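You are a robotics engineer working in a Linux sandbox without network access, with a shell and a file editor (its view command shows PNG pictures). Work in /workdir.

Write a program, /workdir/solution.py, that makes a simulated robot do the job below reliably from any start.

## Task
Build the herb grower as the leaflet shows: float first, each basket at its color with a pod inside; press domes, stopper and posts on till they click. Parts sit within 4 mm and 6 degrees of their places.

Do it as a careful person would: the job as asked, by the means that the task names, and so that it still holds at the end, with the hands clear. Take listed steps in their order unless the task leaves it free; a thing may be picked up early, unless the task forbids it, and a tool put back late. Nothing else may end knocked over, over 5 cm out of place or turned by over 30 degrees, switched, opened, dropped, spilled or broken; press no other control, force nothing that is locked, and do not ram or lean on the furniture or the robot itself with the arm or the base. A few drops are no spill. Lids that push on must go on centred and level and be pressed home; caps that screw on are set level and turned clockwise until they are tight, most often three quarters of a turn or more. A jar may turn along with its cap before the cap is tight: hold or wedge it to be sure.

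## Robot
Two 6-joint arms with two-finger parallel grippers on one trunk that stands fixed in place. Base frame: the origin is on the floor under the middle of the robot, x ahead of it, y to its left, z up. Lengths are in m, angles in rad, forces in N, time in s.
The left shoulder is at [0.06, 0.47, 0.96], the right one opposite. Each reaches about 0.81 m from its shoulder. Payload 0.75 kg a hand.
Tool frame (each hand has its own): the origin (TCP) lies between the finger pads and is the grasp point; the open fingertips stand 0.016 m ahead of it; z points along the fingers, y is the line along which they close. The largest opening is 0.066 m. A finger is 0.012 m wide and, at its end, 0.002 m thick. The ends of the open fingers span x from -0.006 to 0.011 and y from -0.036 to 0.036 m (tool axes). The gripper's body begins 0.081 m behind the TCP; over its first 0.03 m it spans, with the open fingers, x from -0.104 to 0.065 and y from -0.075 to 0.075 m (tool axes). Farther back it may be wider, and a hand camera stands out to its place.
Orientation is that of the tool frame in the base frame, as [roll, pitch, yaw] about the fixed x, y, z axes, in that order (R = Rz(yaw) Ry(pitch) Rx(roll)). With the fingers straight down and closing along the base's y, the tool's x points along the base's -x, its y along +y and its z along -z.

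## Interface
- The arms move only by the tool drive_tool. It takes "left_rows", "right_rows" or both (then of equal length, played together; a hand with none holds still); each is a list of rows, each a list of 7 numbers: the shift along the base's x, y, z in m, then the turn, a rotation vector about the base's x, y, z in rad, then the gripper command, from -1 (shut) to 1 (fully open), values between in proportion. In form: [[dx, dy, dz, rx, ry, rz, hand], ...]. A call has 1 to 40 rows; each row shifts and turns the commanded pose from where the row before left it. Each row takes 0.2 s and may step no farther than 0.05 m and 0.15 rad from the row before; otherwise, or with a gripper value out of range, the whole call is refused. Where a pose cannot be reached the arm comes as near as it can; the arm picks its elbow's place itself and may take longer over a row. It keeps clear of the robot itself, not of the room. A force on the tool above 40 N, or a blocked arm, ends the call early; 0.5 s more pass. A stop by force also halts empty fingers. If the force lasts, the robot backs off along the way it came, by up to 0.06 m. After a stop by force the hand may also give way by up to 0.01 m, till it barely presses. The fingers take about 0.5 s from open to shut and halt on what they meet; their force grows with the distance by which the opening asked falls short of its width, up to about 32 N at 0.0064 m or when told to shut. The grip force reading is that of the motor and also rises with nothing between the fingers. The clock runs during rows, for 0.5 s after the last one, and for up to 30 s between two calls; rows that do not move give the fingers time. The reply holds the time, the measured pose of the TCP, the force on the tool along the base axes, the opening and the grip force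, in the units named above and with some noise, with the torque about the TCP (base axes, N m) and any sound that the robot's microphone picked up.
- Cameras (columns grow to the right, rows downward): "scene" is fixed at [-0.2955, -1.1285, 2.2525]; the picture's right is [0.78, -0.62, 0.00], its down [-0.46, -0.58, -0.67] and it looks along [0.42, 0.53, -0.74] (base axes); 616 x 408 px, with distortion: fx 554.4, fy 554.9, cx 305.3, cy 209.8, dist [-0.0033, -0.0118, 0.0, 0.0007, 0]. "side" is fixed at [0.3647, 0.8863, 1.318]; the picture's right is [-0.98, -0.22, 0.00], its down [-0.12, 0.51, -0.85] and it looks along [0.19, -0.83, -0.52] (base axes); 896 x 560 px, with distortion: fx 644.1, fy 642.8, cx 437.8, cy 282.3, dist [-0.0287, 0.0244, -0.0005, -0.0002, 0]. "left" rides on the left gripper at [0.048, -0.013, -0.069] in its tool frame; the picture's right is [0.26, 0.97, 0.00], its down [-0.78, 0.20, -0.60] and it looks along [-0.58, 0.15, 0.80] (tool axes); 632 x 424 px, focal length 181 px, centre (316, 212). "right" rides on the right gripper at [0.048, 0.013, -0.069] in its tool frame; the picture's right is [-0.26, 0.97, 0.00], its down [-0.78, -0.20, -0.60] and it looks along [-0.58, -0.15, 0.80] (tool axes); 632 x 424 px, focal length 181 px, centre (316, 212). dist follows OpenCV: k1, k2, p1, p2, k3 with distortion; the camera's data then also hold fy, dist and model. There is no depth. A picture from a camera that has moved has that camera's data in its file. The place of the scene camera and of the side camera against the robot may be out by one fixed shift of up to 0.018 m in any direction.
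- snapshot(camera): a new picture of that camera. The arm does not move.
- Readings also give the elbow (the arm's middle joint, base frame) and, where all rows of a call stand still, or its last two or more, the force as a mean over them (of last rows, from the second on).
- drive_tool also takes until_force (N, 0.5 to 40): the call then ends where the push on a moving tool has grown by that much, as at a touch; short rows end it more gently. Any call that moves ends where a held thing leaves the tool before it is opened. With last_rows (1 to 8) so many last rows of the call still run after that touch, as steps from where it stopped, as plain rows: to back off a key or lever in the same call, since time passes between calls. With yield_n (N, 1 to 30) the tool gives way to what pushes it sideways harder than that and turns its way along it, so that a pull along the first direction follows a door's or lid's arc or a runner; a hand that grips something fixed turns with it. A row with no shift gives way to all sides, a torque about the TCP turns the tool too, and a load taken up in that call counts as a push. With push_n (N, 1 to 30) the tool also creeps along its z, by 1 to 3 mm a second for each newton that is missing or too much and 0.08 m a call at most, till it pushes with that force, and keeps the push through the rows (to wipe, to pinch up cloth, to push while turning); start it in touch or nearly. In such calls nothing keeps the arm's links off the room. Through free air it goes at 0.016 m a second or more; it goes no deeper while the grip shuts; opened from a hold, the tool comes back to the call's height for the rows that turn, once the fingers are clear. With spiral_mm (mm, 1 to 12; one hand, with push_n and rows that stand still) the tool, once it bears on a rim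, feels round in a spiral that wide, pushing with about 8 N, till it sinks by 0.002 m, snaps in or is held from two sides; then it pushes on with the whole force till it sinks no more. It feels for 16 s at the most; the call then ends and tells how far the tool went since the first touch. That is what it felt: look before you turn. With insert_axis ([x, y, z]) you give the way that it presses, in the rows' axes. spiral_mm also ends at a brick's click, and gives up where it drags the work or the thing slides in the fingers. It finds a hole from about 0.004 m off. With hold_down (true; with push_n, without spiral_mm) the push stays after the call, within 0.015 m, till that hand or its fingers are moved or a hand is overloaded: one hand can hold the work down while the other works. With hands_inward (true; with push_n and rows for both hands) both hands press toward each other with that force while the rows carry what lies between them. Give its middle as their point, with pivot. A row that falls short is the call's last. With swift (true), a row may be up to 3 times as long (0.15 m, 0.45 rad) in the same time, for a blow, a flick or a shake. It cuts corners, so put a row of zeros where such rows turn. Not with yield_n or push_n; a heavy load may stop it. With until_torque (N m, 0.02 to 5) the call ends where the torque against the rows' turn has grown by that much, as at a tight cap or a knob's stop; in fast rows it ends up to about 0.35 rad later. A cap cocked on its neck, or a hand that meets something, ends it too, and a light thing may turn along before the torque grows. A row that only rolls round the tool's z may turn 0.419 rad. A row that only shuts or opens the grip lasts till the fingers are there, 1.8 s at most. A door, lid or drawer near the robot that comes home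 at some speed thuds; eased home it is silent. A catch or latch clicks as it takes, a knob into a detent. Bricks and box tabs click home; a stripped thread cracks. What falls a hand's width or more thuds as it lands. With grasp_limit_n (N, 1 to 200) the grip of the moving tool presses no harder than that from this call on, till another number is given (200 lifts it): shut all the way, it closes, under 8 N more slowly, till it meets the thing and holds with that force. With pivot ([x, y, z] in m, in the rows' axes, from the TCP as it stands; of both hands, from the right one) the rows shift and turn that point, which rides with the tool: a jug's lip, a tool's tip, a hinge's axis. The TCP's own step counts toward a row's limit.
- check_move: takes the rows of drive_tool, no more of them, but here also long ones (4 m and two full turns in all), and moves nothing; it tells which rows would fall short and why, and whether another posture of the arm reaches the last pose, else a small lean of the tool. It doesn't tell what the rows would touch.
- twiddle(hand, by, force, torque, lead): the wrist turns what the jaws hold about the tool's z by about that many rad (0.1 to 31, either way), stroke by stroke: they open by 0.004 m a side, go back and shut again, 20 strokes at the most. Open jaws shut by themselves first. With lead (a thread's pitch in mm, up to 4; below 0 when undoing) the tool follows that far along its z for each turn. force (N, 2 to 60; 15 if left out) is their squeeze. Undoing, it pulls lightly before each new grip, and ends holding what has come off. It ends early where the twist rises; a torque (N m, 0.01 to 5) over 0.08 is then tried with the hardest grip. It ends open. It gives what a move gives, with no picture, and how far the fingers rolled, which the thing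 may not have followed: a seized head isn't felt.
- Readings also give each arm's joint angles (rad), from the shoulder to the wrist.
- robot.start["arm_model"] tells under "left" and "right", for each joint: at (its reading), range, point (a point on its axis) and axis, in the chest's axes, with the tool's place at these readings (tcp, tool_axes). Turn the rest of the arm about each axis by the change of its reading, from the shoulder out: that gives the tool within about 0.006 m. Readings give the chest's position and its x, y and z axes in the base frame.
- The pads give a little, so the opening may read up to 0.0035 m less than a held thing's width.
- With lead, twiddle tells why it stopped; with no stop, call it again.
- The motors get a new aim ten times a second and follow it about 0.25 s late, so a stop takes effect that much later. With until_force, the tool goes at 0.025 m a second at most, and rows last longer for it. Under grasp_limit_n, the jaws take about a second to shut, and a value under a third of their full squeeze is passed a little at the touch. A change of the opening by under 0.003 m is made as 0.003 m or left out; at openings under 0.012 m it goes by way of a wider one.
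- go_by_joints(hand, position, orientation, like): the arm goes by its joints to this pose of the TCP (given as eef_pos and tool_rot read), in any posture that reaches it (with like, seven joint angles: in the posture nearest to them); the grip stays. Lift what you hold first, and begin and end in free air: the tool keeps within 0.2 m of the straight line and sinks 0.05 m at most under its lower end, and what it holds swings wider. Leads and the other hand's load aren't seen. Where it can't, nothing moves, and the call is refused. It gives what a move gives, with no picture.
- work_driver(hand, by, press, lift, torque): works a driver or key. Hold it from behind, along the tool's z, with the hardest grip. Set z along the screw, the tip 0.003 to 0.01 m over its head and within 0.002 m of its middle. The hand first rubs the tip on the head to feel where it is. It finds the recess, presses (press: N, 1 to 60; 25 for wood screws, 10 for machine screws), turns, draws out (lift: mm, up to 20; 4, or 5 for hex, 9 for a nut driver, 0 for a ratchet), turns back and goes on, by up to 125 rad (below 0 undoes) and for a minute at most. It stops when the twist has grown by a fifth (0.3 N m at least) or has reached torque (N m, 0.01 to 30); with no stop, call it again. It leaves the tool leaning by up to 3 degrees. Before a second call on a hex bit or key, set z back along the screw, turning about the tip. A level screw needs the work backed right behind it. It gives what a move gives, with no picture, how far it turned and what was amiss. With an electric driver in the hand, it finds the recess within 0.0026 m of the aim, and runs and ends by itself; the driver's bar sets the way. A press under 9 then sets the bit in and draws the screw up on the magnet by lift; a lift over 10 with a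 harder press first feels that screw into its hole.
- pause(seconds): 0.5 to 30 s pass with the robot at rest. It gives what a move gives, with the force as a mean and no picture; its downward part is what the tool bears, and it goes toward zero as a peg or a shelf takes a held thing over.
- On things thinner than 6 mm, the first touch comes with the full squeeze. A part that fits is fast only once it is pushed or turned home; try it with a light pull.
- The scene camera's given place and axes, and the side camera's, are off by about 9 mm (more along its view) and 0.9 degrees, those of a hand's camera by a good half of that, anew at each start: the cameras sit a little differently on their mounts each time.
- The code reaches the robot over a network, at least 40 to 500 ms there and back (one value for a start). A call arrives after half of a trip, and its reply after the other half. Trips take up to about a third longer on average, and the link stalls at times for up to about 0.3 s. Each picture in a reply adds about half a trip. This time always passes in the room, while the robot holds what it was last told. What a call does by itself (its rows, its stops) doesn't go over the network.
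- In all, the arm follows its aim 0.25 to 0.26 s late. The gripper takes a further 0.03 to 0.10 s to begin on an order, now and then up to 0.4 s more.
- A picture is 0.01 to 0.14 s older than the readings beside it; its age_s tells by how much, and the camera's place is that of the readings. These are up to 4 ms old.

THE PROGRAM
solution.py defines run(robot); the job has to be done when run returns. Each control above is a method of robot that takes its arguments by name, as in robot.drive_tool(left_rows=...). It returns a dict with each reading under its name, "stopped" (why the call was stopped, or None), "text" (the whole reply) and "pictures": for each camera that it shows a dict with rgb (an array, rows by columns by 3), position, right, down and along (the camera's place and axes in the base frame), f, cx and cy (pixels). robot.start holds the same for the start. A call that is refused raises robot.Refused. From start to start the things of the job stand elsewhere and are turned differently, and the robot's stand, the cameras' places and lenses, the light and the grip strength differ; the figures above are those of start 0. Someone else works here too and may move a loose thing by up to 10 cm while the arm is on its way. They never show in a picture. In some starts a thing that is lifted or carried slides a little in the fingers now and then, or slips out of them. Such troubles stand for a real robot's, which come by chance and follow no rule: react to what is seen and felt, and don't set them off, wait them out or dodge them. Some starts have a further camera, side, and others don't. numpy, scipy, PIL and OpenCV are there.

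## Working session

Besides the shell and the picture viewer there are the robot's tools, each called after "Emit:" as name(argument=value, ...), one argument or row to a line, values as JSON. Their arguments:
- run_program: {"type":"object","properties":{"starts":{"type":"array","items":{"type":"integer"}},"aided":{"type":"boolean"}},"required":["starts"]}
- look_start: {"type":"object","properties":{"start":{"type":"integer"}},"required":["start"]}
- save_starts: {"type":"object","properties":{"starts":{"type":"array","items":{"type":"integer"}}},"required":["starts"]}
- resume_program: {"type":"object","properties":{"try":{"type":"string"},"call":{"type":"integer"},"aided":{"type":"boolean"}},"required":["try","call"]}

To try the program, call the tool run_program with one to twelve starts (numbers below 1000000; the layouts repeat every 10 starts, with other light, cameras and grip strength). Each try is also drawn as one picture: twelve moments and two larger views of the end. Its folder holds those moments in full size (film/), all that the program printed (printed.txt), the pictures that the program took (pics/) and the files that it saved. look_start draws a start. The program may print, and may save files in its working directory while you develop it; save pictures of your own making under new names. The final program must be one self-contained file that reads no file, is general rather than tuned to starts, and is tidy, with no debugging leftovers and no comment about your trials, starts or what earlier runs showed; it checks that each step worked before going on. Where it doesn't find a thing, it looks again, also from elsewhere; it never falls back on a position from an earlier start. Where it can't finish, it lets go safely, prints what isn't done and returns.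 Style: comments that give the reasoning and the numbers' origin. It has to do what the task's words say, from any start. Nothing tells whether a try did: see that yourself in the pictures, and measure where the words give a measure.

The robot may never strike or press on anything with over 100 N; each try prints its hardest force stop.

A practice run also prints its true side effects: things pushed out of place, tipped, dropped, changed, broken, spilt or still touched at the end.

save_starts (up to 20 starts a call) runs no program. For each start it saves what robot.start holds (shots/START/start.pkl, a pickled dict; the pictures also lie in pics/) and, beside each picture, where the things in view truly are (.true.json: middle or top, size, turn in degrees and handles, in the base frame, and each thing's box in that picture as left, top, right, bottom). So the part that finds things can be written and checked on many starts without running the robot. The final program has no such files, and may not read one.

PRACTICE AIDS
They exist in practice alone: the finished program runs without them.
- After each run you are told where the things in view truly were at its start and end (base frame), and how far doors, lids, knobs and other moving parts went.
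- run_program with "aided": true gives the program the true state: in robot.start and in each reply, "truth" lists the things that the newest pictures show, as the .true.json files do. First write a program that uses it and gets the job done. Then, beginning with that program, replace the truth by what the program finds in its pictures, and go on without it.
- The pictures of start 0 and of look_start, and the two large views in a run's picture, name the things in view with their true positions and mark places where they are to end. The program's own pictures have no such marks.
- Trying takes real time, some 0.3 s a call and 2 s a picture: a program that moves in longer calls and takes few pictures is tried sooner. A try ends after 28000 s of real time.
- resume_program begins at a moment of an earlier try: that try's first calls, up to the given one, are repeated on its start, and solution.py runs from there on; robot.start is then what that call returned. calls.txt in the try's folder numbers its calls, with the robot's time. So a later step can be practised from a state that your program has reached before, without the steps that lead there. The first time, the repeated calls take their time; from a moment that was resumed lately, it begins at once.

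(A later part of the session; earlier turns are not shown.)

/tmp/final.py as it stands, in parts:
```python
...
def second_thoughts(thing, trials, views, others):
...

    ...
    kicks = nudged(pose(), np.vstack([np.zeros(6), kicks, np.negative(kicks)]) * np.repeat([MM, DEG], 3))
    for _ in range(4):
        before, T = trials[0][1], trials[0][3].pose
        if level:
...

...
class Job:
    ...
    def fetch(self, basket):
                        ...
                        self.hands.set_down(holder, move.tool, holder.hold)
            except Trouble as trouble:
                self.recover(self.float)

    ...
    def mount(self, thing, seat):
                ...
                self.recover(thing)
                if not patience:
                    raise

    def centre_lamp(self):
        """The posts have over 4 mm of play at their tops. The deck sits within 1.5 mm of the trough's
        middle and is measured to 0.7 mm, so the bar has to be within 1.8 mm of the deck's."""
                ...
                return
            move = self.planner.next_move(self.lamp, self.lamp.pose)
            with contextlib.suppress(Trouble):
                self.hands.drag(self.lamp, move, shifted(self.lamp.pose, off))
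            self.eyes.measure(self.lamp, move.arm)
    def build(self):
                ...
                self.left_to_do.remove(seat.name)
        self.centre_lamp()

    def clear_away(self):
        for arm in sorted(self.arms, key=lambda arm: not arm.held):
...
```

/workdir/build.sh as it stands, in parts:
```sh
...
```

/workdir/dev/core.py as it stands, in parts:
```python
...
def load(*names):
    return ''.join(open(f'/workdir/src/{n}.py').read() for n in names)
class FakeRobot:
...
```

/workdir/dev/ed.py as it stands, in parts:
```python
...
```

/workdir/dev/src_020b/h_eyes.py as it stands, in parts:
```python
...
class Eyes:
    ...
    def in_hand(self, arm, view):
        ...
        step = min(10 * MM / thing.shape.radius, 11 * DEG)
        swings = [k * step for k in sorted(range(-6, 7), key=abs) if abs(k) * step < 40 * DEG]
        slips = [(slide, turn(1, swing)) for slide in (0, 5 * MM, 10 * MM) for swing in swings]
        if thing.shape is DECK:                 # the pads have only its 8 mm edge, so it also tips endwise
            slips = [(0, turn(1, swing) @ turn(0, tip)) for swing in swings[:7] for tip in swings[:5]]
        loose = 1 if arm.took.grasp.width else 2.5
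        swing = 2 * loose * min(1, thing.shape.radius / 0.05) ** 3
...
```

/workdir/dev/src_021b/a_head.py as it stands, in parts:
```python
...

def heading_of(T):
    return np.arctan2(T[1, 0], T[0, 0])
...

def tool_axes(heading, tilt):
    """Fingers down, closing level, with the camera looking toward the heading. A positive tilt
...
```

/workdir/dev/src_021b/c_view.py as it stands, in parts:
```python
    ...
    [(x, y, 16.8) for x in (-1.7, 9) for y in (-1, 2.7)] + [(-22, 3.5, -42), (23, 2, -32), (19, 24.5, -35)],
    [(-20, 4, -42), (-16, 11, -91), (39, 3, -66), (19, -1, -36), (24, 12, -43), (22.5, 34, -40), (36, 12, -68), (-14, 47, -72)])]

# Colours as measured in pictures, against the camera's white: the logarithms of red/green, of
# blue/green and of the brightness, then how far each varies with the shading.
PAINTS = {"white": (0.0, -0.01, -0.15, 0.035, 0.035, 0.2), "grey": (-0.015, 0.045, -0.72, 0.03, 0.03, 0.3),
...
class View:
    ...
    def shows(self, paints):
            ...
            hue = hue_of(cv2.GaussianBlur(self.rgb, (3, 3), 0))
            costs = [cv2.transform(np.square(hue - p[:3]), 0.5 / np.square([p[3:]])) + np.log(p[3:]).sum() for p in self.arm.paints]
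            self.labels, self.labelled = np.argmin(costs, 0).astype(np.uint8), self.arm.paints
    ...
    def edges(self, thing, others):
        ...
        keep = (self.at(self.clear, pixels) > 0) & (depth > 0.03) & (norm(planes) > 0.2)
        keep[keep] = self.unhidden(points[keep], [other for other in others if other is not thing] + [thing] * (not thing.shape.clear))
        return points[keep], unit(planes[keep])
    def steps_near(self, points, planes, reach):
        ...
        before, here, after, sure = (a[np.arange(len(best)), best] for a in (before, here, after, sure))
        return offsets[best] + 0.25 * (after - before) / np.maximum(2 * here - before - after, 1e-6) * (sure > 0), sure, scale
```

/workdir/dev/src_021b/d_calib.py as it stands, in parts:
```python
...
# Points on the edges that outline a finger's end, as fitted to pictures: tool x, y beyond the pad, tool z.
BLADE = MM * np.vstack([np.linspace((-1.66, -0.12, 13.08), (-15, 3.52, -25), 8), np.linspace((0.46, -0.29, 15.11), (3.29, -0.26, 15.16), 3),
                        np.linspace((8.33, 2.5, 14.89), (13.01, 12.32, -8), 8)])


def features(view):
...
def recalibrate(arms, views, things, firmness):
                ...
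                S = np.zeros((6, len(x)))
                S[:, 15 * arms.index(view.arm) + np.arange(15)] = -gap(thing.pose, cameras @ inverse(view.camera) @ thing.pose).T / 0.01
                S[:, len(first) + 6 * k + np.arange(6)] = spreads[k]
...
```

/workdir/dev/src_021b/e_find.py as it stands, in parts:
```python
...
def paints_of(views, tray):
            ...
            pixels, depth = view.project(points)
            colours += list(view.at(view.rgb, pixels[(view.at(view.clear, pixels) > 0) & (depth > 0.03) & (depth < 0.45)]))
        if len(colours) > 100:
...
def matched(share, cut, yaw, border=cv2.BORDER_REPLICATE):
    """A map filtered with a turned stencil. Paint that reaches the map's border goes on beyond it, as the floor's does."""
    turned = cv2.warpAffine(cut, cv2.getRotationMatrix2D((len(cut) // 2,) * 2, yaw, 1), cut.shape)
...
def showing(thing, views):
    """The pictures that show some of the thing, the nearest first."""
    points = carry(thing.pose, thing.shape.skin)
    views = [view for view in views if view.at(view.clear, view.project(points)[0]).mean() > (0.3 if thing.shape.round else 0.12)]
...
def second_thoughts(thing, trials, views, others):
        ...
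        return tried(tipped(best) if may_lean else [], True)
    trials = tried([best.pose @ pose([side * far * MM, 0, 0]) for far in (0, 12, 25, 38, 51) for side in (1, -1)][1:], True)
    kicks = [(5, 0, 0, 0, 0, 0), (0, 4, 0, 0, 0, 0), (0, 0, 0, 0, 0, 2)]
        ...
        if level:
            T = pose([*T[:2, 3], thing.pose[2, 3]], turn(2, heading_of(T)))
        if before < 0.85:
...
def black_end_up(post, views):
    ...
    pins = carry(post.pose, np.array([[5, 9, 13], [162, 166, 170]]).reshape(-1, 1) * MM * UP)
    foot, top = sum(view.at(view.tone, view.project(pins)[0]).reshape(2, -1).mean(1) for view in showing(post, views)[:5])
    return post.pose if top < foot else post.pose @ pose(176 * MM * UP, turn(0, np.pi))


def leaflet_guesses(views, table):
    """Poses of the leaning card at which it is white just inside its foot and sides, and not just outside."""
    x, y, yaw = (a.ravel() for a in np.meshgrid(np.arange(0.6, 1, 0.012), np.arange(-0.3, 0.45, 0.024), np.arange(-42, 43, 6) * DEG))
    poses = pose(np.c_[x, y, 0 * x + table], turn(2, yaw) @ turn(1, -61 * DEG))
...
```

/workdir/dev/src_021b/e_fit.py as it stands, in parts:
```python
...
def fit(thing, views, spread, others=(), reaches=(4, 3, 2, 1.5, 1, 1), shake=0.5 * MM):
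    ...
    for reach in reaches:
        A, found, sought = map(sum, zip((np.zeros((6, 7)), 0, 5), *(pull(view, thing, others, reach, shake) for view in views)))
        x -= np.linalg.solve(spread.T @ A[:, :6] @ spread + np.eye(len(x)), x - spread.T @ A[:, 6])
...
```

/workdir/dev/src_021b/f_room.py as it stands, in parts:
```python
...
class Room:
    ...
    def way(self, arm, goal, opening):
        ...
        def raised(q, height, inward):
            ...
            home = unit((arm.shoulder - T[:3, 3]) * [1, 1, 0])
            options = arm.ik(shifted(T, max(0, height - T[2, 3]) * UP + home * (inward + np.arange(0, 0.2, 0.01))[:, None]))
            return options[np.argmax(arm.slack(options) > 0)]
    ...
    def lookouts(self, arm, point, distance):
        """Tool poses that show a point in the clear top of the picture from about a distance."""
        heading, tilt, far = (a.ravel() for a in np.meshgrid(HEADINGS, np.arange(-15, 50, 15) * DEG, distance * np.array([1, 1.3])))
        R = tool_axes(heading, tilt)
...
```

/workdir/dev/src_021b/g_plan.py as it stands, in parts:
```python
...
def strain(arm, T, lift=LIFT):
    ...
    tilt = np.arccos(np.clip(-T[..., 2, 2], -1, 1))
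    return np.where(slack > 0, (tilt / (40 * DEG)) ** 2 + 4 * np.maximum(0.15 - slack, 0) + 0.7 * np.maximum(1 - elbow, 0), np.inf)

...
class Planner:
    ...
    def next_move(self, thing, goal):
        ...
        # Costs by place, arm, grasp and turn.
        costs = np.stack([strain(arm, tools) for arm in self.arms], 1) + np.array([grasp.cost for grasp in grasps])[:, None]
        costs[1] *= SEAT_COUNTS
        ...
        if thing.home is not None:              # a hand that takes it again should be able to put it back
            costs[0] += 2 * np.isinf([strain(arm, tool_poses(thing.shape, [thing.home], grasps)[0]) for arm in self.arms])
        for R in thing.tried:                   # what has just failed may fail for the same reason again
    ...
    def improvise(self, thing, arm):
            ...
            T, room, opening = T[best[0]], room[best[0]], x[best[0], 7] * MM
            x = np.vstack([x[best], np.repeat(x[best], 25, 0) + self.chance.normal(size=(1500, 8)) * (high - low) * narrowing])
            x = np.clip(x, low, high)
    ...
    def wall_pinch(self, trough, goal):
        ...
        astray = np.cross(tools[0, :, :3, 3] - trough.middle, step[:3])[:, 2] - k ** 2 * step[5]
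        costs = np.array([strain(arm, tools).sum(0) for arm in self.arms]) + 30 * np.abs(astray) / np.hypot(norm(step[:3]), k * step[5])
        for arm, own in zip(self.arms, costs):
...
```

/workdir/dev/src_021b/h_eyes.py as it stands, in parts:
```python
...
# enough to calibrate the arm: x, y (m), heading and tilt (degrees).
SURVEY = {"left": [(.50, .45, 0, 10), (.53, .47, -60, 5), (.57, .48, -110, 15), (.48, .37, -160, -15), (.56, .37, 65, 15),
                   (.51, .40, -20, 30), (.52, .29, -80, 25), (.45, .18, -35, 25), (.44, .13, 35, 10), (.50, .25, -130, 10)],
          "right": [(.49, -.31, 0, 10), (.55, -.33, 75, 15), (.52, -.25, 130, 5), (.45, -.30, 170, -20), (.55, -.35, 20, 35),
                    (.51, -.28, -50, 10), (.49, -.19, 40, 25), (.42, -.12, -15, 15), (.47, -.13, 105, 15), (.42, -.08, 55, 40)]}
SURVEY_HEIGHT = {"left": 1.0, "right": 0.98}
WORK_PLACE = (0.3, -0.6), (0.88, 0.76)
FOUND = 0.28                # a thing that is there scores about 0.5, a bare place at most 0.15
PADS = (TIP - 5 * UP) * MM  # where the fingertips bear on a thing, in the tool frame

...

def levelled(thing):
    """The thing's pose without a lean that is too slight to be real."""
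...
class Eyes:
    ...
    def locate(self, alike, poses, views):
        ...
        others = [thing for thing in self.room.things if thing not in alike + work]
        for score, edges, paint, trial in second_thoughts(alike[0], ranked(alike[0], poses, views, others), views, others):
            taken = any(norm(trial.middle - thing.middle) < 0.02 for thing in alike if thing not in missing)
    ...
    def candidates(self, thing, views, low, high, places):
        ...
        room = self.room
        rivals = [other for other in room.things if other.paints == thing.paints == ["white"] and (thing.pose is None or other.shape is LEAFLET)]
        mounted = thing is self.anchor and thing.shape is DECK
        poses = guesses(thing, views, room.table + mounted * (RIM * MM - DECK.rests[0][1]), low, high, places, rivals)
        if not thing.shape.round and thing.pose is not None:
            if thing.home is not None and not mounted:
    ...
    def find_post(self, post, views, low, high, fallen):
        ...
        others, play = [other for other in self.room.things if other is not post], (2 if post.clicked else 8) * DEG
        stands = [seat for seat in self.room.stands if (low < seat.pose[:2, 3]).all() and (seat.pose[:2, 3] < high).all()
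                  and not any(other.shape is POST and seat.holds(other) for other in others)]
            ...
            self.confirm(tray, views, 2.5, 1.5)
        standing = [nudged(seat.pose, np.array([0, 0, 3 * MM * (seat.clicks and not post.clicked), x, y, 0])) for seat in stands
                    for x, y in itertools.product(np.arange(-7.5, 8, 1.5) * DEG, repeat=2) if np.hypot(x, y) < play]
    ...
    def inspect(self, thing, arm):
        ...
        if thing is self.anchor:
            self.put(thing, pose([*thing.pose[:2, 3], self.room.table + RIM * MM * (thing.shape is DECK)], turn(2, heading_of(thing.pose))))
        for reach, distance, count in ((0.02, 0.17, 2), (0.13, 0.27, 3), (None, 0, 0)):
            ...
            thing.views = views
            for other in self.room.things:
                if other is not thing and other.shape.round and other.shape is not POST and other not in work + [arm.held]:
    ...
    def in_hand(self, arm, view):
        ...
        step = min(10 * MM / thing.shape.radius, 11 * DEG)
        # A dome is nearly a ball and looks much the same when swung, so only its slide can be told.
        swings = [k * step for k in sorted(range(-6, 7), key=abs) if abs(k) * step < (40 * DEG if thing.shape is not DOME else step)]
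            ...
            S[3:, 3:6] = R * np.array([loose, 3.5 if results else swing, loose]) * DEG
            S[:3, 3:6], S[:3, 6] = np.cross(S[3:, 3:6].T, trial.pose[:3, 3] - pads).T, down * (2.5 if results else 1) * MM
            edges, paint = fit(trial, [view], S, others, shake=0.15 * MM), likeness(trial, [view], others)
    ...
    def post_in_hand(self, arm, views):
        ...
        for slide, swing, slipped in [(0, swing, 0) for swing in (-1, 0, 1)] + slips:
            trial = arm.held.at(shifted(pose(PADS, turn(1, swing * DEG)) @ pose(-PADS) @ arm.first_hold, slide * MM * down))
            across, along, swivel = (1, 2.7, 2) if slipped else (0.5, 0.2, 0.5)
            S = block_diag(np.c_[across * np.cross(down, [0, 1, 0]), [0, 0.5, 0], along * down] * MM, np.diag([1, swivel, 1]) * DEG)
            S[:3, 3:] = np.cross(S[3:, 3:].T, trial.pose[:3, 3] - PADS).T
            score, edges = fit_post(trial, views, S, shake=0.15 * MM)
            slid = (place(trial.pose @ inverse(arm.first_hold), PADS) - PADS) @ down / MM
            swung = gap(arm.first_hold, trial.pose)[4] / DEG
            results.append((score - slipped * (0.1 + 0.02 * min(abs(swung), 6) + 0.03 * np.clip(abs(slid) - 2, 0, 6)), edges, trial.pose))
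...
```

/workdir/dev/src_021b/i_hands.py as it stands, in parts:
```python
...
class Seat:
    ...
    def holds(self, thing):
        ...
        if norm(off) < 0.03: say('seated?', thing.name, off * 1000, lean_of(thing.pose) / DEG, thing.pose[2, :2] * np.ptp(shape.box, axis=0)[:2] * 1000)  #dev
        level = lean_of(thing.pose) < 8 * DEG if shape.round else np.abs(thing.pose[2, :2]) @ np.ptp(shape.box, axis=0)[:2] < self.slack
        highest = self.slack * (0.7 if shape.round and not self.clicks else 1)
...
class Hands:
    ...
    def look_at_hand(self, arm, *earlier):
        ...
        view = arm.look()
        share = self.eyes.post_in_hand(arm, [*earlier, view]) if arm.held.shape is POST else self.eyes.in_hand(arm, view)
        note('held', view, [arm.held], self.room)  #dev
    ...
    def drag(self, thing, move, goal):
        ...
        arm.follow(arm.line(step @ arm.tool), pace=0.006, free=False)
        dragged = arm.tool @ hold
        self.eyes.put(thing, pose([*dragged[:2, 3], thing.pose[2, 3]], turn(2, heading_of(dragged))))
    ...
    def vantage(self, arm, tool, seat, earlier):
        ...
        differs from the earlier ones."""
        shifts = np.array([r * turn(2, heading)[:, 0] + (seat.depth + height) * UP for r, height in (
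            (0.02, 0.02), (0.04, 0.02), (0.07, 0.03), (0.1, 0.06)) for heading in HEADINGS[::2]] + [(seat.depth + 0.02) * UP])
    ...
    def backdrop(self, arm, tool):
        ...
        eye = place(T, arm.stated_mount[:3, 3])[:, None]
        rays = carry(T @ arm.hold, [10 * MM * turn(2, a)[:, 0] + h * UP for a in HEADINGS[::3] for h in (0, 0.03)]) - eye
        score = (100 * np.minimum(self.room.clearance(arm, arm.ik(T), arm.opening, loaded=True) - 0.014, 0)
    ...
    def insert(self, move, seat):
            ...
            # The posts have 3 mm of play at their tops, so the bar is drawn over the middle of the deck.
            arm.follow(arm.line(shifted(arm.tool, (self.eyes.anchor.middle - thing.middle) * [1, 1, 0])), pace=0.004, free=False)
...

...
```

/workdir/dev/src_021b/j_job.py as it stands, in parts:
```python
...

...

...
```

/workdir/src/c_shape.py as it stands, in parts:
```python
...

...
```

```bash
cd /workdir && cat > /tmp/e.py <<'EOF'
import sys
sys.path.insert(0,'dev')
from ed import *
def line(f,start,new,count=1):
    """replace the `count` lines beginning with the one that contains start"""
    p='/workdir/src/'+f+'.py'; L=open(p).read().split('\n'); k=[i for i,l in enumerate(L) if start in l]; assert len(k)==1,(f,start,len(k))
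    L[k[0]:k[0]+count]=new.strip('\n').split('\n'); open(p,'w').write('\n'.join(L))
line('c_shape',"rows = np.c_[self.centre + self.radius",'''
        points = self.centre + self.radius * (sine * sight + np.sqrt(1 - sine ** 2) * outward)
        return np.vstack([super().limbs(eye), np.c_[points, np.cross(sight, outward)][points[:, 2] > self.centre[2]]])
''',2)
line('c_shape',"return [Grasp(pose((height * UP - R @ (TIP +",'''
    pushes = []
    for tilt in range(-40, 41, 5):
        R, corner = tool_axes(0, tilt * DEG), TIP + [np.clip(tilt / 3, -TIP_REACH, TIP_REACH), 0, 0]
        pushes.append(Grasp(pose((height * UP - R @ corner) * MM, R), width * MM, 3 * width * MM))
    return pushes
''',2)
line('c_shape',"def __init__(self, *solids, marks",'''
    def __init__(self, *solids, marks=(), hidden=(), clear=False, weight=0.1, rests=((0, 0),),
                 grasps=(), pushes=(), squeeze=32):
''')
line('c_view',"[(-20, 4, -42), (-16, 11, -91)",'''
    [(-20, 4, -42), (-16, 11, -91), (39, 3, -66), (19, -1, -36),
     (24, 12, -43), (22.5, 34, -40), (36, 12, -68), (-14, 47, -72)])]
''')
line('c_view',"costs = [cv2.transform(",'''
            costs = [cv2.transform(np.square(hue - paint[:3]), 0.5 / np.square([paint[3:]])) + np.log(paint[3:]).sum()
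                     for paint in self.arm.paints]
''')
line('c_view',"keep[keep] = self.unhidden(",'''
        screens = [other for other in others if other is not thing] + [thing] * (not thing.shape.clear)
        keep[keep] = self.unhidden(points[keep], screens)
''')
line('c_view',"return offsets[best] + 0.25",'''
        peak = 0.25 * (after - before) / np.maximum(2 * here - before - after, 1e-6)       # of a parabola through them
        return offsets[best] + peak * (sure > 0), sure, scale
''')
line('d_calib',"BLADE = MM * np.vstack",'''
BLADE = MM * np.vstack([np.linspace((-1.66, -0.12, 13.08), (-15, 3.52, -25), 8),
                        np.linspace((0.46, -0.29, 15.11), (3.29, -0.26, 15.16), 3),
''')
line('d_calib',"S[:, 15 * arms.index(view.arm)",'''
                moved = cameras @ inverse(view.camera) @ thing.pose
                S[:, 15 * arms.index(view.arm) + np.arange(15)] = -gap(thing.pose, moved).T / 0.01
''')
line('e_find',"colours += list(view.at(",'''
            near = (view.at(view.clear, pixels) > 0) & (depth > 0.03) & (depth < 0.45)
            colours += list(view.at(view.rgb, pixels[near]))
''')
line('e_find','"""A map filtered with a turned','''
    """A map filtered with a turned stencil. Paint at the map's border goes on beyond it, as the floor's does."""
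''')
line('e_find',"    points = carry(thing.pose, thing.shape.skin)",'''
    points, least = carry(thing.pose, thing.shape.skin), 0.3 if thing.shape.round else 0.12
    views = [view for view in views if view.at(view.clear, view.project(points)[0]).mean() > least]
''',2)
line('e_find',"trials = tried([best.pose @ pose([side * far",'''
    trials = tried([best.pose @ pose([x * MM, 0, 0]) for x in (0, 12, -12, 25, -25, 38, -38, 51, -51)], True)
''')
line('e_find',"foot, top = sum(view.at(view.tone",'''
    foot, top = sum(view.at(view.tone, view.project(pins)[0]).reshape(2, -1).mean(1)
                    for view in showing(post, views)[:5])
''')
line('e_find',"x, y, yaw = (a.ravel() for a in np.meshgrid",'''
    x, y, yaw = combinations(np.arange(0.6, 1, 0.012), np.arange(-0.3, 0.45, 0.024), np.arange(-42, 43, 6) * DEG)
''')
sub('a_head','''def heading_of(T):''','''def combinations(*ranges):
    """One flat array for each range, which together run through all their combinations."""
    return [values.ravel() for values in np.meshgrid(*ranges)]


def heading_of(T):''')
line('e_fit',"A, found, sought = map(sum",'''
        pulls = [pull(view, thing, others, reach, shake) for view in views]
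        # Five edges more are sought, so that a thing of which little shows does not score high by chance.
        A, found, sought = map(sum, zip((np.zeros((6, 7)), 0, 5), *pulls))
''')
line('f_room',"options = arm.ik(shifted(T, max(0, height",'''
            drawn_in = home * (inward + np.arange(0, 0.2, 0.01))[:, None]
            options = arm.ik(shifted(T, max(0, height - T[2, 3]) * UP + drawn_in))
''')
line('f_room',"heading, tilt, far = (a.ravel()",'''
        heading, tilt, far = combinations(HEADINGS, np.arange(-15, 50, 15) * DEG, distance * np.array([1, 1.3]))
''')
line('g_plan',"return np.where(slack > 0, (tilt",'''
    cost = (tilt / (40 * DEG)) ** 2 + 4 * np.maximum(0.15 - slack, 0) + 0.7 * np.maximum(1 - elbow, 0)
    return np.where(slack > 0, cost, np.inf)
''')
line('g_plan',"costs = np.stack([strain(arm, tools) for arm in self.arms], 1)",'''
        costs = np.stack([strain(arm, tools) for arm in self.arms], 1) + [[grasp.cost] for grasp in grasps]
''')
line('g_plan',"costs[0] += 2 * np.isinf([strain",'''
            at_home = tool_poses(thing.shape, [thing.home], grasps)[0]
            costs[0] += 2 * np.isinf([strain(arm, at_home) for arm in self.arms])
''')
line('g_plan',"x = np.vstack([x[best], np.repeat",'''
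            scatter = self.chance.normal(size=(1500, 8)) * (high - low) * narrowing
            x = np.clip(np.vstack([x[best], np.repeat(x[best], 25, 0) + scatter]), low, high)
''',2)
line('g_plan',"costs = np.array([strain(arm, tools).sum(0)",'''
        way = np.hypot(norm(step[:3]), k * step[5])
        costs = np.array([strain(arm, tools).sum(0) for arm in self.arms]) + 30 * np.abs(astray) / way
''')
line('h_eyes','SURVEY = {"left"','''
SURVEY = {"left": [(.50, .45, 0, 10), (.53, .47, -60, 5), (.57, .48, -110, 15), (.48, .37, -160, -15),
                   (.56, .37, 65, 15), (.51, .40, -20, 30), (.52, .29, -80, 25), (.45, .18, -35, 25),
                   (.44, .13, 35, 10), (.50, .25, -130, 10)],
          "right": [(.49, -.31, 0, 10), (.55, -.33, 75, 15), (.52, -.25, 130, 5), (.45, -.30, 170, -20),
                    (.55, -.35, 20, 35), (.51, -.28, -50, 10), (.49, -.19, 40, 25), (.42, -.12, -15, 15),
                    (.47, -.13, 105, 15), (.42, -.08, 55, 40)]}
''',4)
line('h_eyes',"for score, edges, paint, trial in second_thoughts",'''
        trials = ranked(alike[0], poses, views, others)
        for score, edges, paint, trial in second_thoughts(alike[0], trials, views, others):
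''')
line('h_eyes',"rivals = [other for other in room.things",'''
        rivals = [other for other in room.things
                  if other.paints == thing.paints == ["white"] and (thing.pose is None or other.shape is LEAFLET)]
''')
line('h_eyes',"stands = [seat for seat in self.room.stands",'''
        stands = [seat for seat in self.room.stands if ((low < seat.pose[:2, 3]) & (seat.pose[:2, 3] < high)).all()
''')
line('h_eyes',"standing = [nudged(seat.pose",'''
        leans = [lean for lean in itertools.product(np.arange(-7.5, 8, 1.5) * DEG, repeat=2) if np.hypot(*lean) < play]
        standing = [nudged(seat.pose, np.array([0, 0, 3 * MM * (seat.clicks and not post.clicked), *lean, 0]))
                    for seat in stands for lean in leans]
''',2)
sub('h_eyes','''def levelled(thing):''','''def laid_flat(T, height):
    """A pose with the same place and heading, but level and at a height."""
    return pose([*T[:2, 3], height], turn(2, heading_of(T)))


def levelled(thing):''') if 0 else None
sub('a_head','''def tool_axes(heading, tilt):''','''def laid_flat(T, height):
    """A pose with the same place and heading, but level and at a height."""
    return pose([*T[:2, 3], height], turn(2, heading_of(T)))


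def tool_axes(heading, tilt):''')
line('h_eyes',"self.put(thing, pose([*thing.pose[:2, 3], self.room.table",'''
            self.put(thing, laid_flat(thing.pose, self.room.table + RIM * MM * (thing.shape is DECK)))
''')
sub('e_find',"T = pose([*T[:2, 3], thing.pose[2, 3]], turn(2, heading_of(T)))","T = laid_flat(T, thing.pose[2, 3])")
line('i_hands',"dragged = arm.tool @ hold",'''
        self.eyes.put(thing, laid_flat(arm.tool @ hold, thing.pose[2, 3]))
''',2)
line('h_eyes',"            for other in self.room.things:",'''
            for other in self.room.things:          # its neighbours show as well, and the hand has to miss them
                if other.shape.round and other.shape is not POST and other not in [thing, arm.held, *work]:
''',2)
line('h_eyes',"# A dome is nearly a ball and looks",'''
        swings = [k * step for k in sorted(range(-6, 7), key=abs) if abs(k) * step < 40 * DEG]
        if thing.shape is DOME:                 # it is nearly a ball, and looks much the same when swung
            swings = [0]
''',2)
line('h_eyes',"S[:3, 3:6], S[:3, 6] = np.cross",'''
            S[:3, 3:6] = np.cross(S[3:, 3:6].T, trial.pose[:3, 3] - pads).T
            S[:3, 6] = down * (2.5 if results else 1) * MM
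''')
line('h_eyes',"trial = arm.held.at(shifted(pose(PADS",'''
            swung = pose(PADS, turn(1, swing * DEG)) @ pose(-PADS) @ arm.first_hold
            trial = arm.held.at(shifted(swung, slide * MM * down))
''')
line('h_eyes',"S = block_diag(np.c_[across",'''
            S = block_diag(np.c_[across * np.cross(down, [0, 1, 0]), [0, 0.5, 0], along * down] * MM,
                           np.diag([1, swivel, 1]) * DEG)
''')
line('h_eyes',"swung = gap(arm.first_hold, trial.pose)[4]",'''
            turned = gap(arm.first_hold, trial.pose)[4] / DEG
            doubt = 0.1 + 0.02 * min(abs(turned), 6) + 0.03 * np.clip(abs(slid) - 2, 0, 6)
            results.append((score - slipped * doubt, edges, trial.pose))
''',2)
line('i_hands',"level = lean_of(thing.pose) < 8 * DEG if shape.round",'''
        askance = np.abs(thing.pose[2, :2]) @ np.ptp(shape.box, axis=0)[:2]         # from its lowest corner to its highest
        level = lean_of(thing.pose) < 8 * DEG if shape.round else askance < self.slack
''')
sub('i_hands',"askance = np.abs(thing.pose[2, :2]) @ np.ptp(shape.box, axis=0)[:2]         # from its lowest corner to its highest","rise = np.abs(thing.pose[2, :2]) @ np.ptp(shape.box, axis=0)[:2]        # from its lowest corner to its highest")
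sub('i_hands',"else askance < self.slack","else rise < self.slack")
line('i_hands',"share = self.eyes.post_in_hand(arm, [*earlier, view]) if",'''
        if arm.held.shape is POST:
            share = self.eyes.post_in_hand(arm, [*earlier, view])
        else:
            share = self.eyes.in_hand(arm, view)
''')
line('i_hands',"shifts = np.array([r * turn(2, heading)[:, 0] + (seat.depth + height)",'''
        rings = (0.02, 0.02), (0.04, 0.02), (0.07, 0.03), (0.1, 0.06)           # how far aside, and how high
        shifts = np.array([r * turn(2, heading)[:, 0] + (seat.depth + height) * UP
                           for r, height in rings for heading in HEADINGS[::2]] + [(seat.depth + 0.02) * UP])
''',2)
line('i_hands',"rays = carry(T @ arm.hold, [10 * MM",'''
        round_foot = [10 * MM * turn(2, heading)[:, 0] + height * UP for heading in HEADINGS[::3] for height in (0, 0.03)]
        rays = carry(T @ arm.hold, round_foot) - eye
''')
sub('i_hands',"round_foot = [","foot = ["); sub('i_hands',"carry(T @ arm.hold, round_foot)","carry(T @ arm.hold, foot)")
line('i_hands',"arm.follow(arm.line(shifted(arm.tool, (self.eyes.anchor.middle",'''
            off = (self.eyes.anchor.middle - thing.middle) * [1, 1, 0]
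            arm.follow(arm.line(shifted(arm.tool, off)), pace=0.004, free=False)
''')
line('i_hands','"""Whether the held post is wedged','''
        """Whether the held post is wedged in its seat. A lift of 12 mm pulls with 8 N, too little to tip the trough."""
''')
line('i_hands',"# A deck that rides on its 6 mm lip",'''
        # Between which heights (mm) a long part is rubbed in, and how widely. A deck that rides on its
        # 6 mm lip hardly shows it; higher up it has met the float's stem, which only gives way.
        rubs = {DECK: [(-9, 7.5, 4), (2, 7.5, 4)], LAMP: [(seat.slack / MM, 25, 5)] * 4}
        for low, high, radius in rubs.get(shape, []):
''',2)
line('i_hands',"# A cap that has missed lets the hand",'''
        # A cap that has missed lets the hand skid aside. A post leans with the hand, but beside its
        # ear it meets nothing.
''')
line('i_hands',"q = arm.ik(nudged(shifted(target, (arm.tcp[2]",'''
        pressed = shifted(target, (arm.tcp[2] - target[2, 3] - 2 * MM) * UP)
        q = arm.ik(nudged(pressed, np.c_[radius * way, wag[:, None] * UP]))
''')
line('i_hands',"self.bear(arm, place(inverse(target) @ thing.pose",'''
            top = place(inverse(target) @ thing.pose, thing.shape.height * UP)
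            self.bear(arm, top, FIRM if high < 3.5 * MM else FIRM[:2])
''')
line('j_job','self.trays = [Thing("small tray"','''
        self.trays = [Thing("small tray", SMALL_TRAY, ["grey", "clear"]),
                      Thing("large tray", LARGE_TRAY, ["grey", "clear", "bamboo"])]
''')
line('j_job','self.ears = [Seat("post"','''
        self.ears = [Seat("post", [self.trough], (x, 0, EAR_TOP - POST_PIN), POST_PIN, 10, clicks=True)
                     for x in (-EAR_X, EAR_X)]
''')
line('j_job',"kinds = [[thing] for thing in (self.leaflet",'''
        singles = [self.leaflet, self.trough, self.deck, self.lamp, *self.baskets, self.float, self.stopper]
        kinds = [[thing] for thing in singles] + [self.pods, self.trays[:1], self.domes, self.trays[1:], self.posts]
''',2)
line('j_job','raise Trouble("these are nowhere','''
            missing = [thing.name for alike in kinds for thing in alike]
            raise Trouble(f"these are nowhere to be seen: {', '.join(missing)}")
''')
line('j_job','[(Seat(f"pod in the','''
                [(Seat(f"pod in the {basket.name}", [basket], (0, 0, 3), 29, 7, slides=26), self.pods)
                 for basket in self.baskets],
''')
line('j_job',"loads = [(self.deck, (0, 0, RIM))",'''
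        loads = [(self.deck, pose(RIM * MM * UP)), (self.lamp, pose((EAR_TOP - POST_PIN + POST_SHOULDER) * MM * UP))]
        loads += [(post, pose(ear.point)) for post, ear in zip(self.posts, self.ears)]
''',2)
sub('j_job',"        pin = EAR_TOP - POST_PIN\n","")
sub('j_job',"self.planner.better_place(self.trough, [(thing, pose(np.array(point) * MM)) for thing, point in loads])","self.planner.better_place(self.trough, loads)")
line('j_job',"pressed = bool(thing.views) and seat.holds(thing)",'''
            pressed = bool(thing.views) and seat.holds(thing)
            if pressed:
                self.hands.drive_in(thing, seat, self.planner.pushing(thing))
''')
sub('i_hands',"        post.pose = seat.pose\n        return True\n","        post.pose = seat.pose\n")
line('j_job',"# Standing parts go first and near ones",'''
                pairs = [(seat, thing) for seat, parts in stage for thing in parts if thing not in self.room.work]
                seat, thing = min(pairs, key=lambda pair: self.rank(pair[1]))
''',3)
sub('j_job','''    def build(self):''','''    def rank(self, thing):
        """Standing parts go first and near ones before far ones: that makes room round the others."""
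        return (lean_of(thing.pose) > 0.5) + norm(self.nearest_arm(thing).shoulder - thing.middle)

    def build(self):''')
EOF
python /tmp/e.py && grep -v '#dev' src/[a-j]_*.py -n | awk -F: '{l=$0; sub(/^[^:]*:[^:]*:/,"",l); if (length(l)>120) print length(l) " " $1 ":" $2 ":" l}'; ./build.sh; cat util.py | head -40; cat dev/core.py
```

```text
2657 solution.py
import pickle,glob,cv2,numpy as np,re,os
from scipy.spatial.transform import Rotation as Rot
np.set_printoptions(precision=4,suppress=True,linewidth=200)
def rundir(r):
    return r if '/' in str(r) else glob.glob(f'/workdir/runs/{int(r):03d}_*')[0]
def calls(r):
    f=open(rundir(r)+'/log.pkl','rb'); L=[]
    while True:
        try: L.append(pickle.load(f))
        except Exception: return L
def pics(r,load=True,upto=10**9):
    """every picture after the start, with the readings before it"""
    d=rundir(r); files=sorted([f for f in glob.glob(d+'/pics/*.png') if not os.path.basename(f).startswith('000_')],key=lambda f:int(os.path.basename(f).split('_')[0]))
    out=[];last=None;k=0
    for i,(name,kw,rep) in enumerate(calls(r)):
        if 'left_eef_pos' in rep: last=rep
        if name=='snapshot':
            if k>=upto: break
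            c=kw['camera']; p=dict(rep['pictures'][c]); p['cam']=c; p['file']=files[k]; k+=1; p['call']=i
            assert p['file'].endswith(c+'.png')
            if load: p['rgb']=cv2.imread(p['file'])[...,::-1].copy()
            p['read']=last; p['truth']=rep.get('truth'); out.append(p)
    return out
def sheet(ims,n,name='/workdir/v/a.png',scale=1,labels=None,rgb=True):
    ims=[cv2.resize(np.ascontiguousarray(i[...,::-1] if rgb else i),None,fx=scale,fy=scale,interpolation=cv2.INTER_CUBIC if scale>1 else cv2.INTER_AREA) for i in ims]
    h=max(i.shape[0] for i in ims);w=max(i.shape[1] for i in ims)
    S=np.zeros((h*((len(ims)+n-1)//n),w*n,3),np.uint8)
    for k,i in enumerate(ims):
        if labels is not None: cv2.putText(i,str(labels[k]),(3,16),0,0.55,(0,255,255),2)
        S[k//n*h:k//n*h+i.shape[0],k%n*w:k%n*w+i.shape[1]]=i
    cv2.imwrite(name,S)
import sys,glob,pickle,os,time
sys.path.insert(0,'/workdir')
def load(*names):
    return ''.join(open(f'/workdir/src/{n}.py').read() for n in names)
class FakeRobot:
    def __init__(s,start): s.start=start
def rd(d):
    return d if '/' in d else '/workdir/runs/'+d
def replay(G,d,upto=10**9):
    """arms and all hand views of a logged run; G = globals with the program loaded"""
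    import util
    d=rd(d); L=util.calls(d); R=FakeRobot(L[0][2]); arms={h:G['Arm'](R,h) for h in('left','right')}; V=[]
    for p in util.pics(d,upto=upto):
        if p['cam'] not in arms: continue
        a=arms[p['cam']]; a.take_reading(p['read']); R.snapshot=lambda camera,p=p:{'pictures':{camera:p},'text':''}
        v=a.look(); v.call=p['call']; v.truth=p['truth']; V.append(v)
    return list(arms.values()),V,L
def calibrated(G,d,name='cal.pkl',upto=10**9):
    d=rd(d)
    arms,V,L=replay(G,d,upto); C=pickle.load(open(d+'/'+name,'rb'))
    for a in arms:
        if a.name in C: a.errors,a.doubt=C[a.name]
    for v in V: v.update()
    for a in arms:
        if 'white_of' in G and any(v.arm is a for v in V): a.white=G['white_of']([v for v in V[:20] if v.arm is a])
    T={}
    for t in L[0][2].get('truth',[]): T.setdefault(t['name'],[]).append(t)
    G['CLOUD']=C.get('cloud')
    return arms,V,T
```

```bash
cd /workdir && cat > /tmp/e.py <<'EOF'
import sys
sys.path.insert(0,'dev')
from ed import *
sub('j_job', """        for _ in range(4):
            off = (self.deck.middle""", """        for patience in reversed(range(5)):
            off = (self.deck.middle""")
sub('j_job', """                return
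            move = self.planner.next_move(self.lamp, self.lamp.pose)
""", """                return
            if not patience:
                raise Trouble(f"the lamp bar stays {norm(off) / MM:.1f} mm off the middle")
            move = self.planner.next_move(self.lamp, self.lamp.pose)
""")
sub('j_job', """        self.centre_lamp()

""", """        self.left_to_do = ["centring the lamp bar"]
        self.centre_lamp()

""")
sub('j_job', """    except Trouble as trouble:
        print(f"Stopped because""", """    except Exception as trouble:            # whatever it was, the hands still have to be freed
        import traceback; traceback.print_exc()  #dev
        print(f"Stopped because""")
sub('j_job', """        \"\"\"The leaflet's steps: for each seat the parts that fit it.\"\"\"""", """        \"\"\"The leaflet's steps: for each seat the parts that fit it. A seat's depth is how far its part
        goes into it, and its slack a small share of that, above the 2 mm by which heights are in doubt.\"\"\"""")
EOF
python /tmp/e.py; ./build.sh; cat build.sh; cat > dev/exact.py <<'EOF'
# exact replay of a logged run through the FINAL build: every call must equal the logged one. exact.py RUN
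import sys,os,re,time,pickle,numpy as np,cv2,glob
sys.path.insert(0,'/workdir'); import util
d='/workdir/runs/'+sys.argv[1]; L=util.calls(d); P=util.pics(d,load=False)
src=open(sys.argv[2] if len(sys.argv)>2 else '/tmp/final.py').read(); G={}; exec(compile(src,'final','exec'),G)
class Done(BaseException): pass
class R:
    class Refused(Exception): pass
    def __init__(s):
        s.start=L[0][2]; s.k=0; s.p=0; s.worst=0
        for c,p in s.start['pictures'].items(): p['rgb']=cv2.imread(f'{d}/pics/000_{c}.png')[...,::-1].copy()
    def __getattr__(s,name):
        def f(**kw):
            s.k+=1; n,k0,rep=L[s.k]; ok=n==name and set(kw)==set(k0)
            for key in kw if ok else ():
                if key.endswith('rows'):
                    ok=np.shape(kw[key])==np.shape(k0[key])
                    if ok: e=np.abs(np.subtract(kw[key],k0[key])).max(); s.worst=max(s.worst,e); ok=e<3e-4
            if not ok: print('DIFFERS at call',s.k,'t',rep.get('time_s'),name,n,s.worst); raise Done
            if name=='snapshot':
                rep['pictures'][kw['camera']]['rgb']=cv2.imread(P[s.p]['file'])[...,::-1].copy(); s.p+=1
            return rep
        return f
r=R(); t=time.time()
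try: G['run'](r); print('same to the end',r.k,len(L)-1,'worst',r.worst)
except Done: pass
print('secs',round(time.time()-t))
EOF
FINAL=1 ./build.sh; cp solution.py /tmp/final.py; ./build.sh; (OMP_NUM_THREADS=1 timeout 3000 python dev/exact.py 021_start392 > /tmp/x392.txt 2>&1 &) ; OMP_NUM_THREADS=1 timeout 3000 python dev/exact.py 021_start397 > /tmp/x397.txt 2>&1; cat /tmp/x39?.txt
```

```text
2662 solution.py
#!/bin/bash
# build.sh [extra exp files] : concatenates src/*.py into solution.py; FINAL=1 strips the dev parts
cd /workdir; : > solution.py
for n in a_head b_arm c_shape c_parts c_view d_calib e_fit e_find f_room g_plan h_eyes i_hands j_job; do cat src/$n.py >> solution.py; done
if [ -n "$FINAL" ]; then sed -i '/#dev$/d' solution.py; else cat src/dev_log.py >> solution.py; for n in "$@"; do cat exp/$n.py >> solution.py; done; fi
python -m py_compile solution.py && wc -l solution.py
2589 solution.py
2662 solution.py
same to the end 1058 1058 worst 0
secs 144
```

```bash
cd /workdir && sleep 20; cat /tmp/x39?.txt; (OMP_NUM_THREADS=1 timeout 550 python dev/exact.py 021_start387 > /tmp/x387.txt 2>&1 &) ; OMP_NUM_THREADS=1 timeout 550 python dev/exact.py 021_start385 > /tmp/x385.txt 2>&1; sleep 15; cat /tmp/x38?.txt
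```

```text
same to the end 776 776 worst 0
secs 161
same to the end 1058 1058 worst 0
secs 144
same to the end 973 973 worst 0
secs 151
same to the end 1009 1009 worst 0
secs 146
```

Emit:
run_program(
  starts=[400,401,402,403,404,405,406,407,408,409,413,418],
  aided=true,
)

```text
start 400: the simulator could not run this start; take another

start 401: the program ran to its end; ended at 1490 s after 612 calls; force stops 0; side effects: none; picture: runs/022_start401/film.png
truly, at the start (base frame, m): stoneware trough middle [0.497, 0.065, 0.773], turned -37.0 degrees; level float middle [0.62, -0.147, 0.79], turned 109.0 degrees; planting deck middle [0.571, 0.437, 0.761], turned 0.0 degrees; green seed basket middle [0.609, -0.347, 0.781], turned -90.0 degrees; peat pod middle [0.412, -0.271, 0.771], turned -2.0 degrees; purple seed basket middle [0.457, -0.347, 0.781], turned -90.0 degrees; peat pod middle [0.496, -0.291, 0.771], turned -178.0 degrees; yellow seed basket middle [0.685, -0.347, 0.781], turned -90.0 degrees; peat pod middle [0.609, -0.277, 0.771], turned -90.0 degrees; red seed basket middle [0.533, -0.347, 0.781], turned -90.0 degrees; peat pod middle [0.724, -0.28, 0.771], turned 168.0 degrees; lamp bar middle [0.571, 0.33, 0.768], turned 0.0 degrees; humidity dome middle [0.457, -0.21, 0.764], turned -90.0 degrees; humidity dome middle [0.533, -0.21, 0.764], turned -90.0 degrees; humidity dome middle [0.609, -0.21, 0.764], turned -90.0 degrees; humidity dome middle [0.685, -0.21, 0.764], turned -90.0 degrees
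truly, at the end (base frame, m): stoneware trough middle [0.485, 0.098, 0.773], turned -96.0 degrees; level float middle [0.496, -0.007, 0.791], turned 129.0 degrees; planting deck middle [0.489, 0.098, 0.811], turned -99.0 degrees; green seed basket middle [0.818, 0.286, 0.758], turned -10.0 degrees; peat pod middle [0.422, -0.072, 0.763], turned -172.0 degrees; purple seed basket middle [0.578, 0.211, 0.757], turned -148.0 degrees; peat pod middle [0.496, -0.291, 0.771], turned -178.0 degrees; yellow seed basket middle [0.496, 0.093, 0.805], turned 171.0 degrees; peat pod middle [0.609, -0.277, 0.771], turned -90.0 degrees; red seed basket middle [0.487, 0.041, 0.804], turned 32.0 degrees; peat pod middle [0.724, -0.28, 0.771], turned 168.0 degrees; lamp bar middle [0.571, 0.332, 0.768], turned 0.0 degrees; humidity dome middle [0.457, -0.21, 0.764], turned -90.0 degrees; humidity dome middle [0.533, -0.21, 0.764], turned -90.0 degrees; humidity dome middle [0.609, -0.21, 0.764], turned -90.0 degrees; humidity dome middle [0.685, -0.21, 0.764], turned -90.0 degrees
Traceback (most recent call last):
  File "solution.py", line 2633, in run
    job.build()
    ~~~~~~~~~^^
  File "solution.py", line 2613, in build
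    self.mount(thing, seat)
    ~~~~~~~~~~^^^^^^^^^^^^^
  File "solution.py", line 2570, in mount
    self.advance(thing, seat)
    ~~~~~~~~~~~~^^^^^^^^^^^^^
  File "solution.py", line 2525, in advance
    self.hands.insert(move, seat) if move.last else self.hands.set_down(holder, move.tool, holder.hold)
    ~~~~~~~~~~~~~~~~~^^^^^^^^^^^^
  File "solution.py", line 2228, in insert
    views.append(self.line_up(arm, tool, seat, views))
                 ~~~~~~~~~~~~^^^^^^^^^^^^^^^^^^^^^^^^
  File "solution.py", line 2219, in line_up
    raise Trouble(f"the {base.name} is not in its place")
<run_path>.Trouble: the green basket is not in its place
Stopped because the green basket is not in its place. Not done: pod in the green basket, pod in the purple basket, pod in the yellow basket, pod in the red basket, dome on the green basket, dome on the purple basket, dome on the yellow basket, dome on the red basket, stopper, post, post, lamp bar.

start 402: the program ran to its end; ended at 1991 s after 897 calls; force stops 0; side effects: none; picture: runs/022_start402/film.png
truly, at the start (base frame, m): stoneware trough middle [0.572, 0.001, 0.773], turned -133.0 degrees; level float middle [0.649, -0.194, 0.79], turned 100.0 degrees; planting deck middle [0.623, 0.39, 0.761], turned 1.0 degrees; green seed basket middle [0.659, -0.397, 0.781], turned -90.0 degrees; peat pod middle [0.535, -0.359, 0.772], turned -82.0 degrees; purple seed basket middle [0.419, -0.379, 0.754], turned 96.0 degrees; peat pod middle [0.583, -0.327, 0.771], turned -90.0 degrees; yellow seed basket middle [0.735, -0.397, 0.781], turned -90.0 degrees; peat pod middle [0.627, -0.319, 0.771], turned -7.0 degrees; red seed basket middle [0.583, -0.397, 0.781], turned -90.0 degrees; peat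 pod middle [0.761, -0.341, 0.771], turned 155.0 degrees; lamp bar middle [0.625, 0.283, 0.768], turned 1.0 degrees; humidity dome middle [0.501, -0.282, 0.764], turned 17.0 degrees; humidity dome middle [0.583, -0.26, 0.764], turned -90.0 degrees; humidity dome middle [0.659, -0.26, 0.764], turned -90.0 degrees; humidity dome middle [0.736, -0.283, 0.764], turned -160.0 degrees
truly, at the end (base frame, m): stoneware trough middle [0.475, 0.023, 0.773], turned -107.0 degrees; level float middle [0.466, -0.081, 0.79], turned 174.0 degrees; planting deck middle [0.476, 0.024, 0.807], turned -107.0 degrees; green seed basket middle [0.514, 0.116, 0.801], turned -4.0 degrees; peat pod middle [0.514, 0.116, 0.8], turned 52.0 degrees; purple seed basket middle [0.499, 0.068, 0.801], turned 28.0 degrees; peat pod middle [0.499, 0.068, 0.8], turned 34.0 degrees; yellow seed basket middle [0.483, 0.017, 0.801], turned -68.0 degrees; peat pod middle [0.483, 0.017, 0.8], turned 77.0 degrees; red seed basket middle [0.468, -0.032, 0.801], turned -39.0 degrees; peat pod middle [0.467, -0.033, 0.8], turned -174.0 degrees; lamp bar middle [0.476, 0.023, 0.938], turned -107.0 degrees; humidity dome middle [0.514, 0.116, 0.834], turned 145.0 degrees; humidity dome middle [0.499, 0.068, 0.834], turned 24.0 degrees; humidity dome middle [0.483, 0.017, 0.834], turned -82.0 degrees; humidity dome middle [0.468, -0.032, 0.834], turned -105.0 degrees

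start 403: the simulator could not run this start; take another

start 404: the simulator could not run this start; take another

start 405: the simulator could not run this start; take another

start 406: the simulator could not run this start; take another

start 407: the simulator could not run this start; take another

start 408: the simulator could not run this start; take another

start 409: the simulator could not run this start; take another

start 413: the simulator could not run this start; take another

start 418: the program ran to its end; ended at 1997 s after 925 calls; force stops 0; side effects: none; picture: runs/022_start418/film.png
truly, at the start (base frame, m): stoneware trough middle [0.55, 0.199, 0.773], turned -175.0 degrees; level float middle [0.564, 0.014, 0.79], turned -10.0 degrees; planting deck middle [0.521, 0.587, 0.761], turned 0.0 degrees; green seed basket middle [0.559, -0.197, 0.781], turned -90.0 degrees; peat pod middle [0.407, -0.127, 0.771], turned -90.0 degrees; purple seed basket middle [0.407, -0.197, 0.781], turned -90.0 degrees; peat pod middle [0.516, -0.128, 0.771], turned -79.0 degrees; yellow seed basket middle [0.685, -0.279, 0.758], turned 5.0 degrees; peat pod middle [0.559, -0.127, 0.771], turned -90.0 degrees; red seed basket middle [0.483, -0.197, 0.781], turned -90.0 degrees; peat pod middle [0.626, -0.154, 0.771], turned 151.0 degrees; lamp bar middle [0.521, 0.48, 0.768], turned 0.0 degrees; humidity dome middle [0.393, -0.064, 0.764], turned 32.0 degrees; humidity dome middle [0.483, -0.06, 0.764], turned -90.0 degrees; humidity dome middle [0.559, -0.06, 0.764], turned -90.0 degrees; humidity dome middle [0.634, -0.08, 0.764], turned 18.0 degrees
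truly, at the end (base frame, m): stoneware trough middle [0.549, 0.199, 0.773], turned -175.0 degrees; level float middle [0.449, 0.167, 0.79], turned -3.0 degrees; planting deck middle [0.55, 0.199, 0.807], turned -175.0 degrees; green seed basket middle [0.651, 0.199, 0.801], turned -114.0 degrees; peat pod middle [0.651, 0.2, 0.8], turned -61.0 degrees; purple seed basket middle [0.6, 0.195, 0.801], turned -42.0 degrees; peat pod middle [0.6, 0.194, 0.8], turned 158.0 degrees; yellow seed basket middle [0.547, 0.19, 0.801], turned -30.0 degrees; peat pod middle [0.547, 0.19, 0.8], turned -18.0 degrees; red seed basket middle [0.496, 0.186, 0.801], turned -69.0 degrees; peat pod middle [0.497, 0.186, 0.8], turned 161.0 degrees; lamp bar middle [0.549, 0.2, 0.938], turned -175.0 degrees; humidity dome middle [0.651, 0.199, 0.834], turned 67.0 degrees; humidity dome middle [0.6, 0.195, 0.834], turned 53.0 degrees; humidity dome middle [0.547, 0.19, 0.834], turned 129.0 degrees; humidity dome middle [0.496, 0.186, 0.834], turned 14.0 degrees
```

```bash
cd /workdir; df -h /workdir /tmp | cat; ls -d runs/022*; du -sh runs; grep -E 'TROUBLE|=====|pull|pinch|heard|stopped' runs/022_start401/out.txt | cut -c1-170; for s in 402 418; do echo $s $(grep -c 'heard:.*snap' runs/022_start$s/out.txt) $(grep TROUBLE runs/022_start$s/out.txt | tr '\n' ';'); done
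```

```text
Filesystem      Size  Used Avail Use% Mounted on
/dev/vda        252G   16G   66G  19% /
/dev/vda        252G   16G   66G  19% /
runs/022_start400
runs/022_start401
runs/022_start402
runs/022_start403
runs/022_start404
runs/022_start405
runs/022_start406
runs/022_start407
runs/022_start408
runs/022_start409
runs/022_start413
runs/022_start418
14G	runs
101 ===== float
138 pull? worst 5.87 1.97 [-0. 40.  0.  0.  0. 60.]
138 pinch left 2.07 -37.33 [50.2 52.2 62.5]
151 TROUBLE the trough is not where it was
160 pull? worst 6.0 2.14 [-20.  20.   0.   0.   0. -60.]
160 pinch left 1.83 45.28 [-97.6 -52.2  62. ]
205 pull? worst 3.8 2.14 [-40. -40.   0.   0.   0. -30.]
205 pinch left 0.84 3.05 [100.2 -52.2  62.5]
249 pull? worst 2.12 2.12 [-0. -0.  0.  0.  0.  0.]
359 ===== deck
442 ===== purple basket
632 TROUBLE there is no free way for the left arm
666 ===== red basket
742 ===== green basket
878 ===== yellow basket
1174 ===== pod in the green basket
1290 TROUBLE the fingers did not close well on the pod
1320    ! 538 heard: thud
1332 TROUBLE the trough is not where it was
1349 TROUBLE the green basket is not in its place
1365 TROUBLE the green basket is not in its place
1382 TROUBLE the green basket is not in its place
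1398 TROUBLE the green basket is not in its place
1414 TROUBLE the green basket is not in its place
1431 TROUBLE the green basket is not in its place
1447 TROUBLE the green basket is not in its place
1464 TROUBLE the green basket is not in its place
402 7 190 TROUBLE the trough is not where it was;1507 TROUBLE the dome does not go in;
418 7 1420 TROUBLE the dome is not where it was;
```

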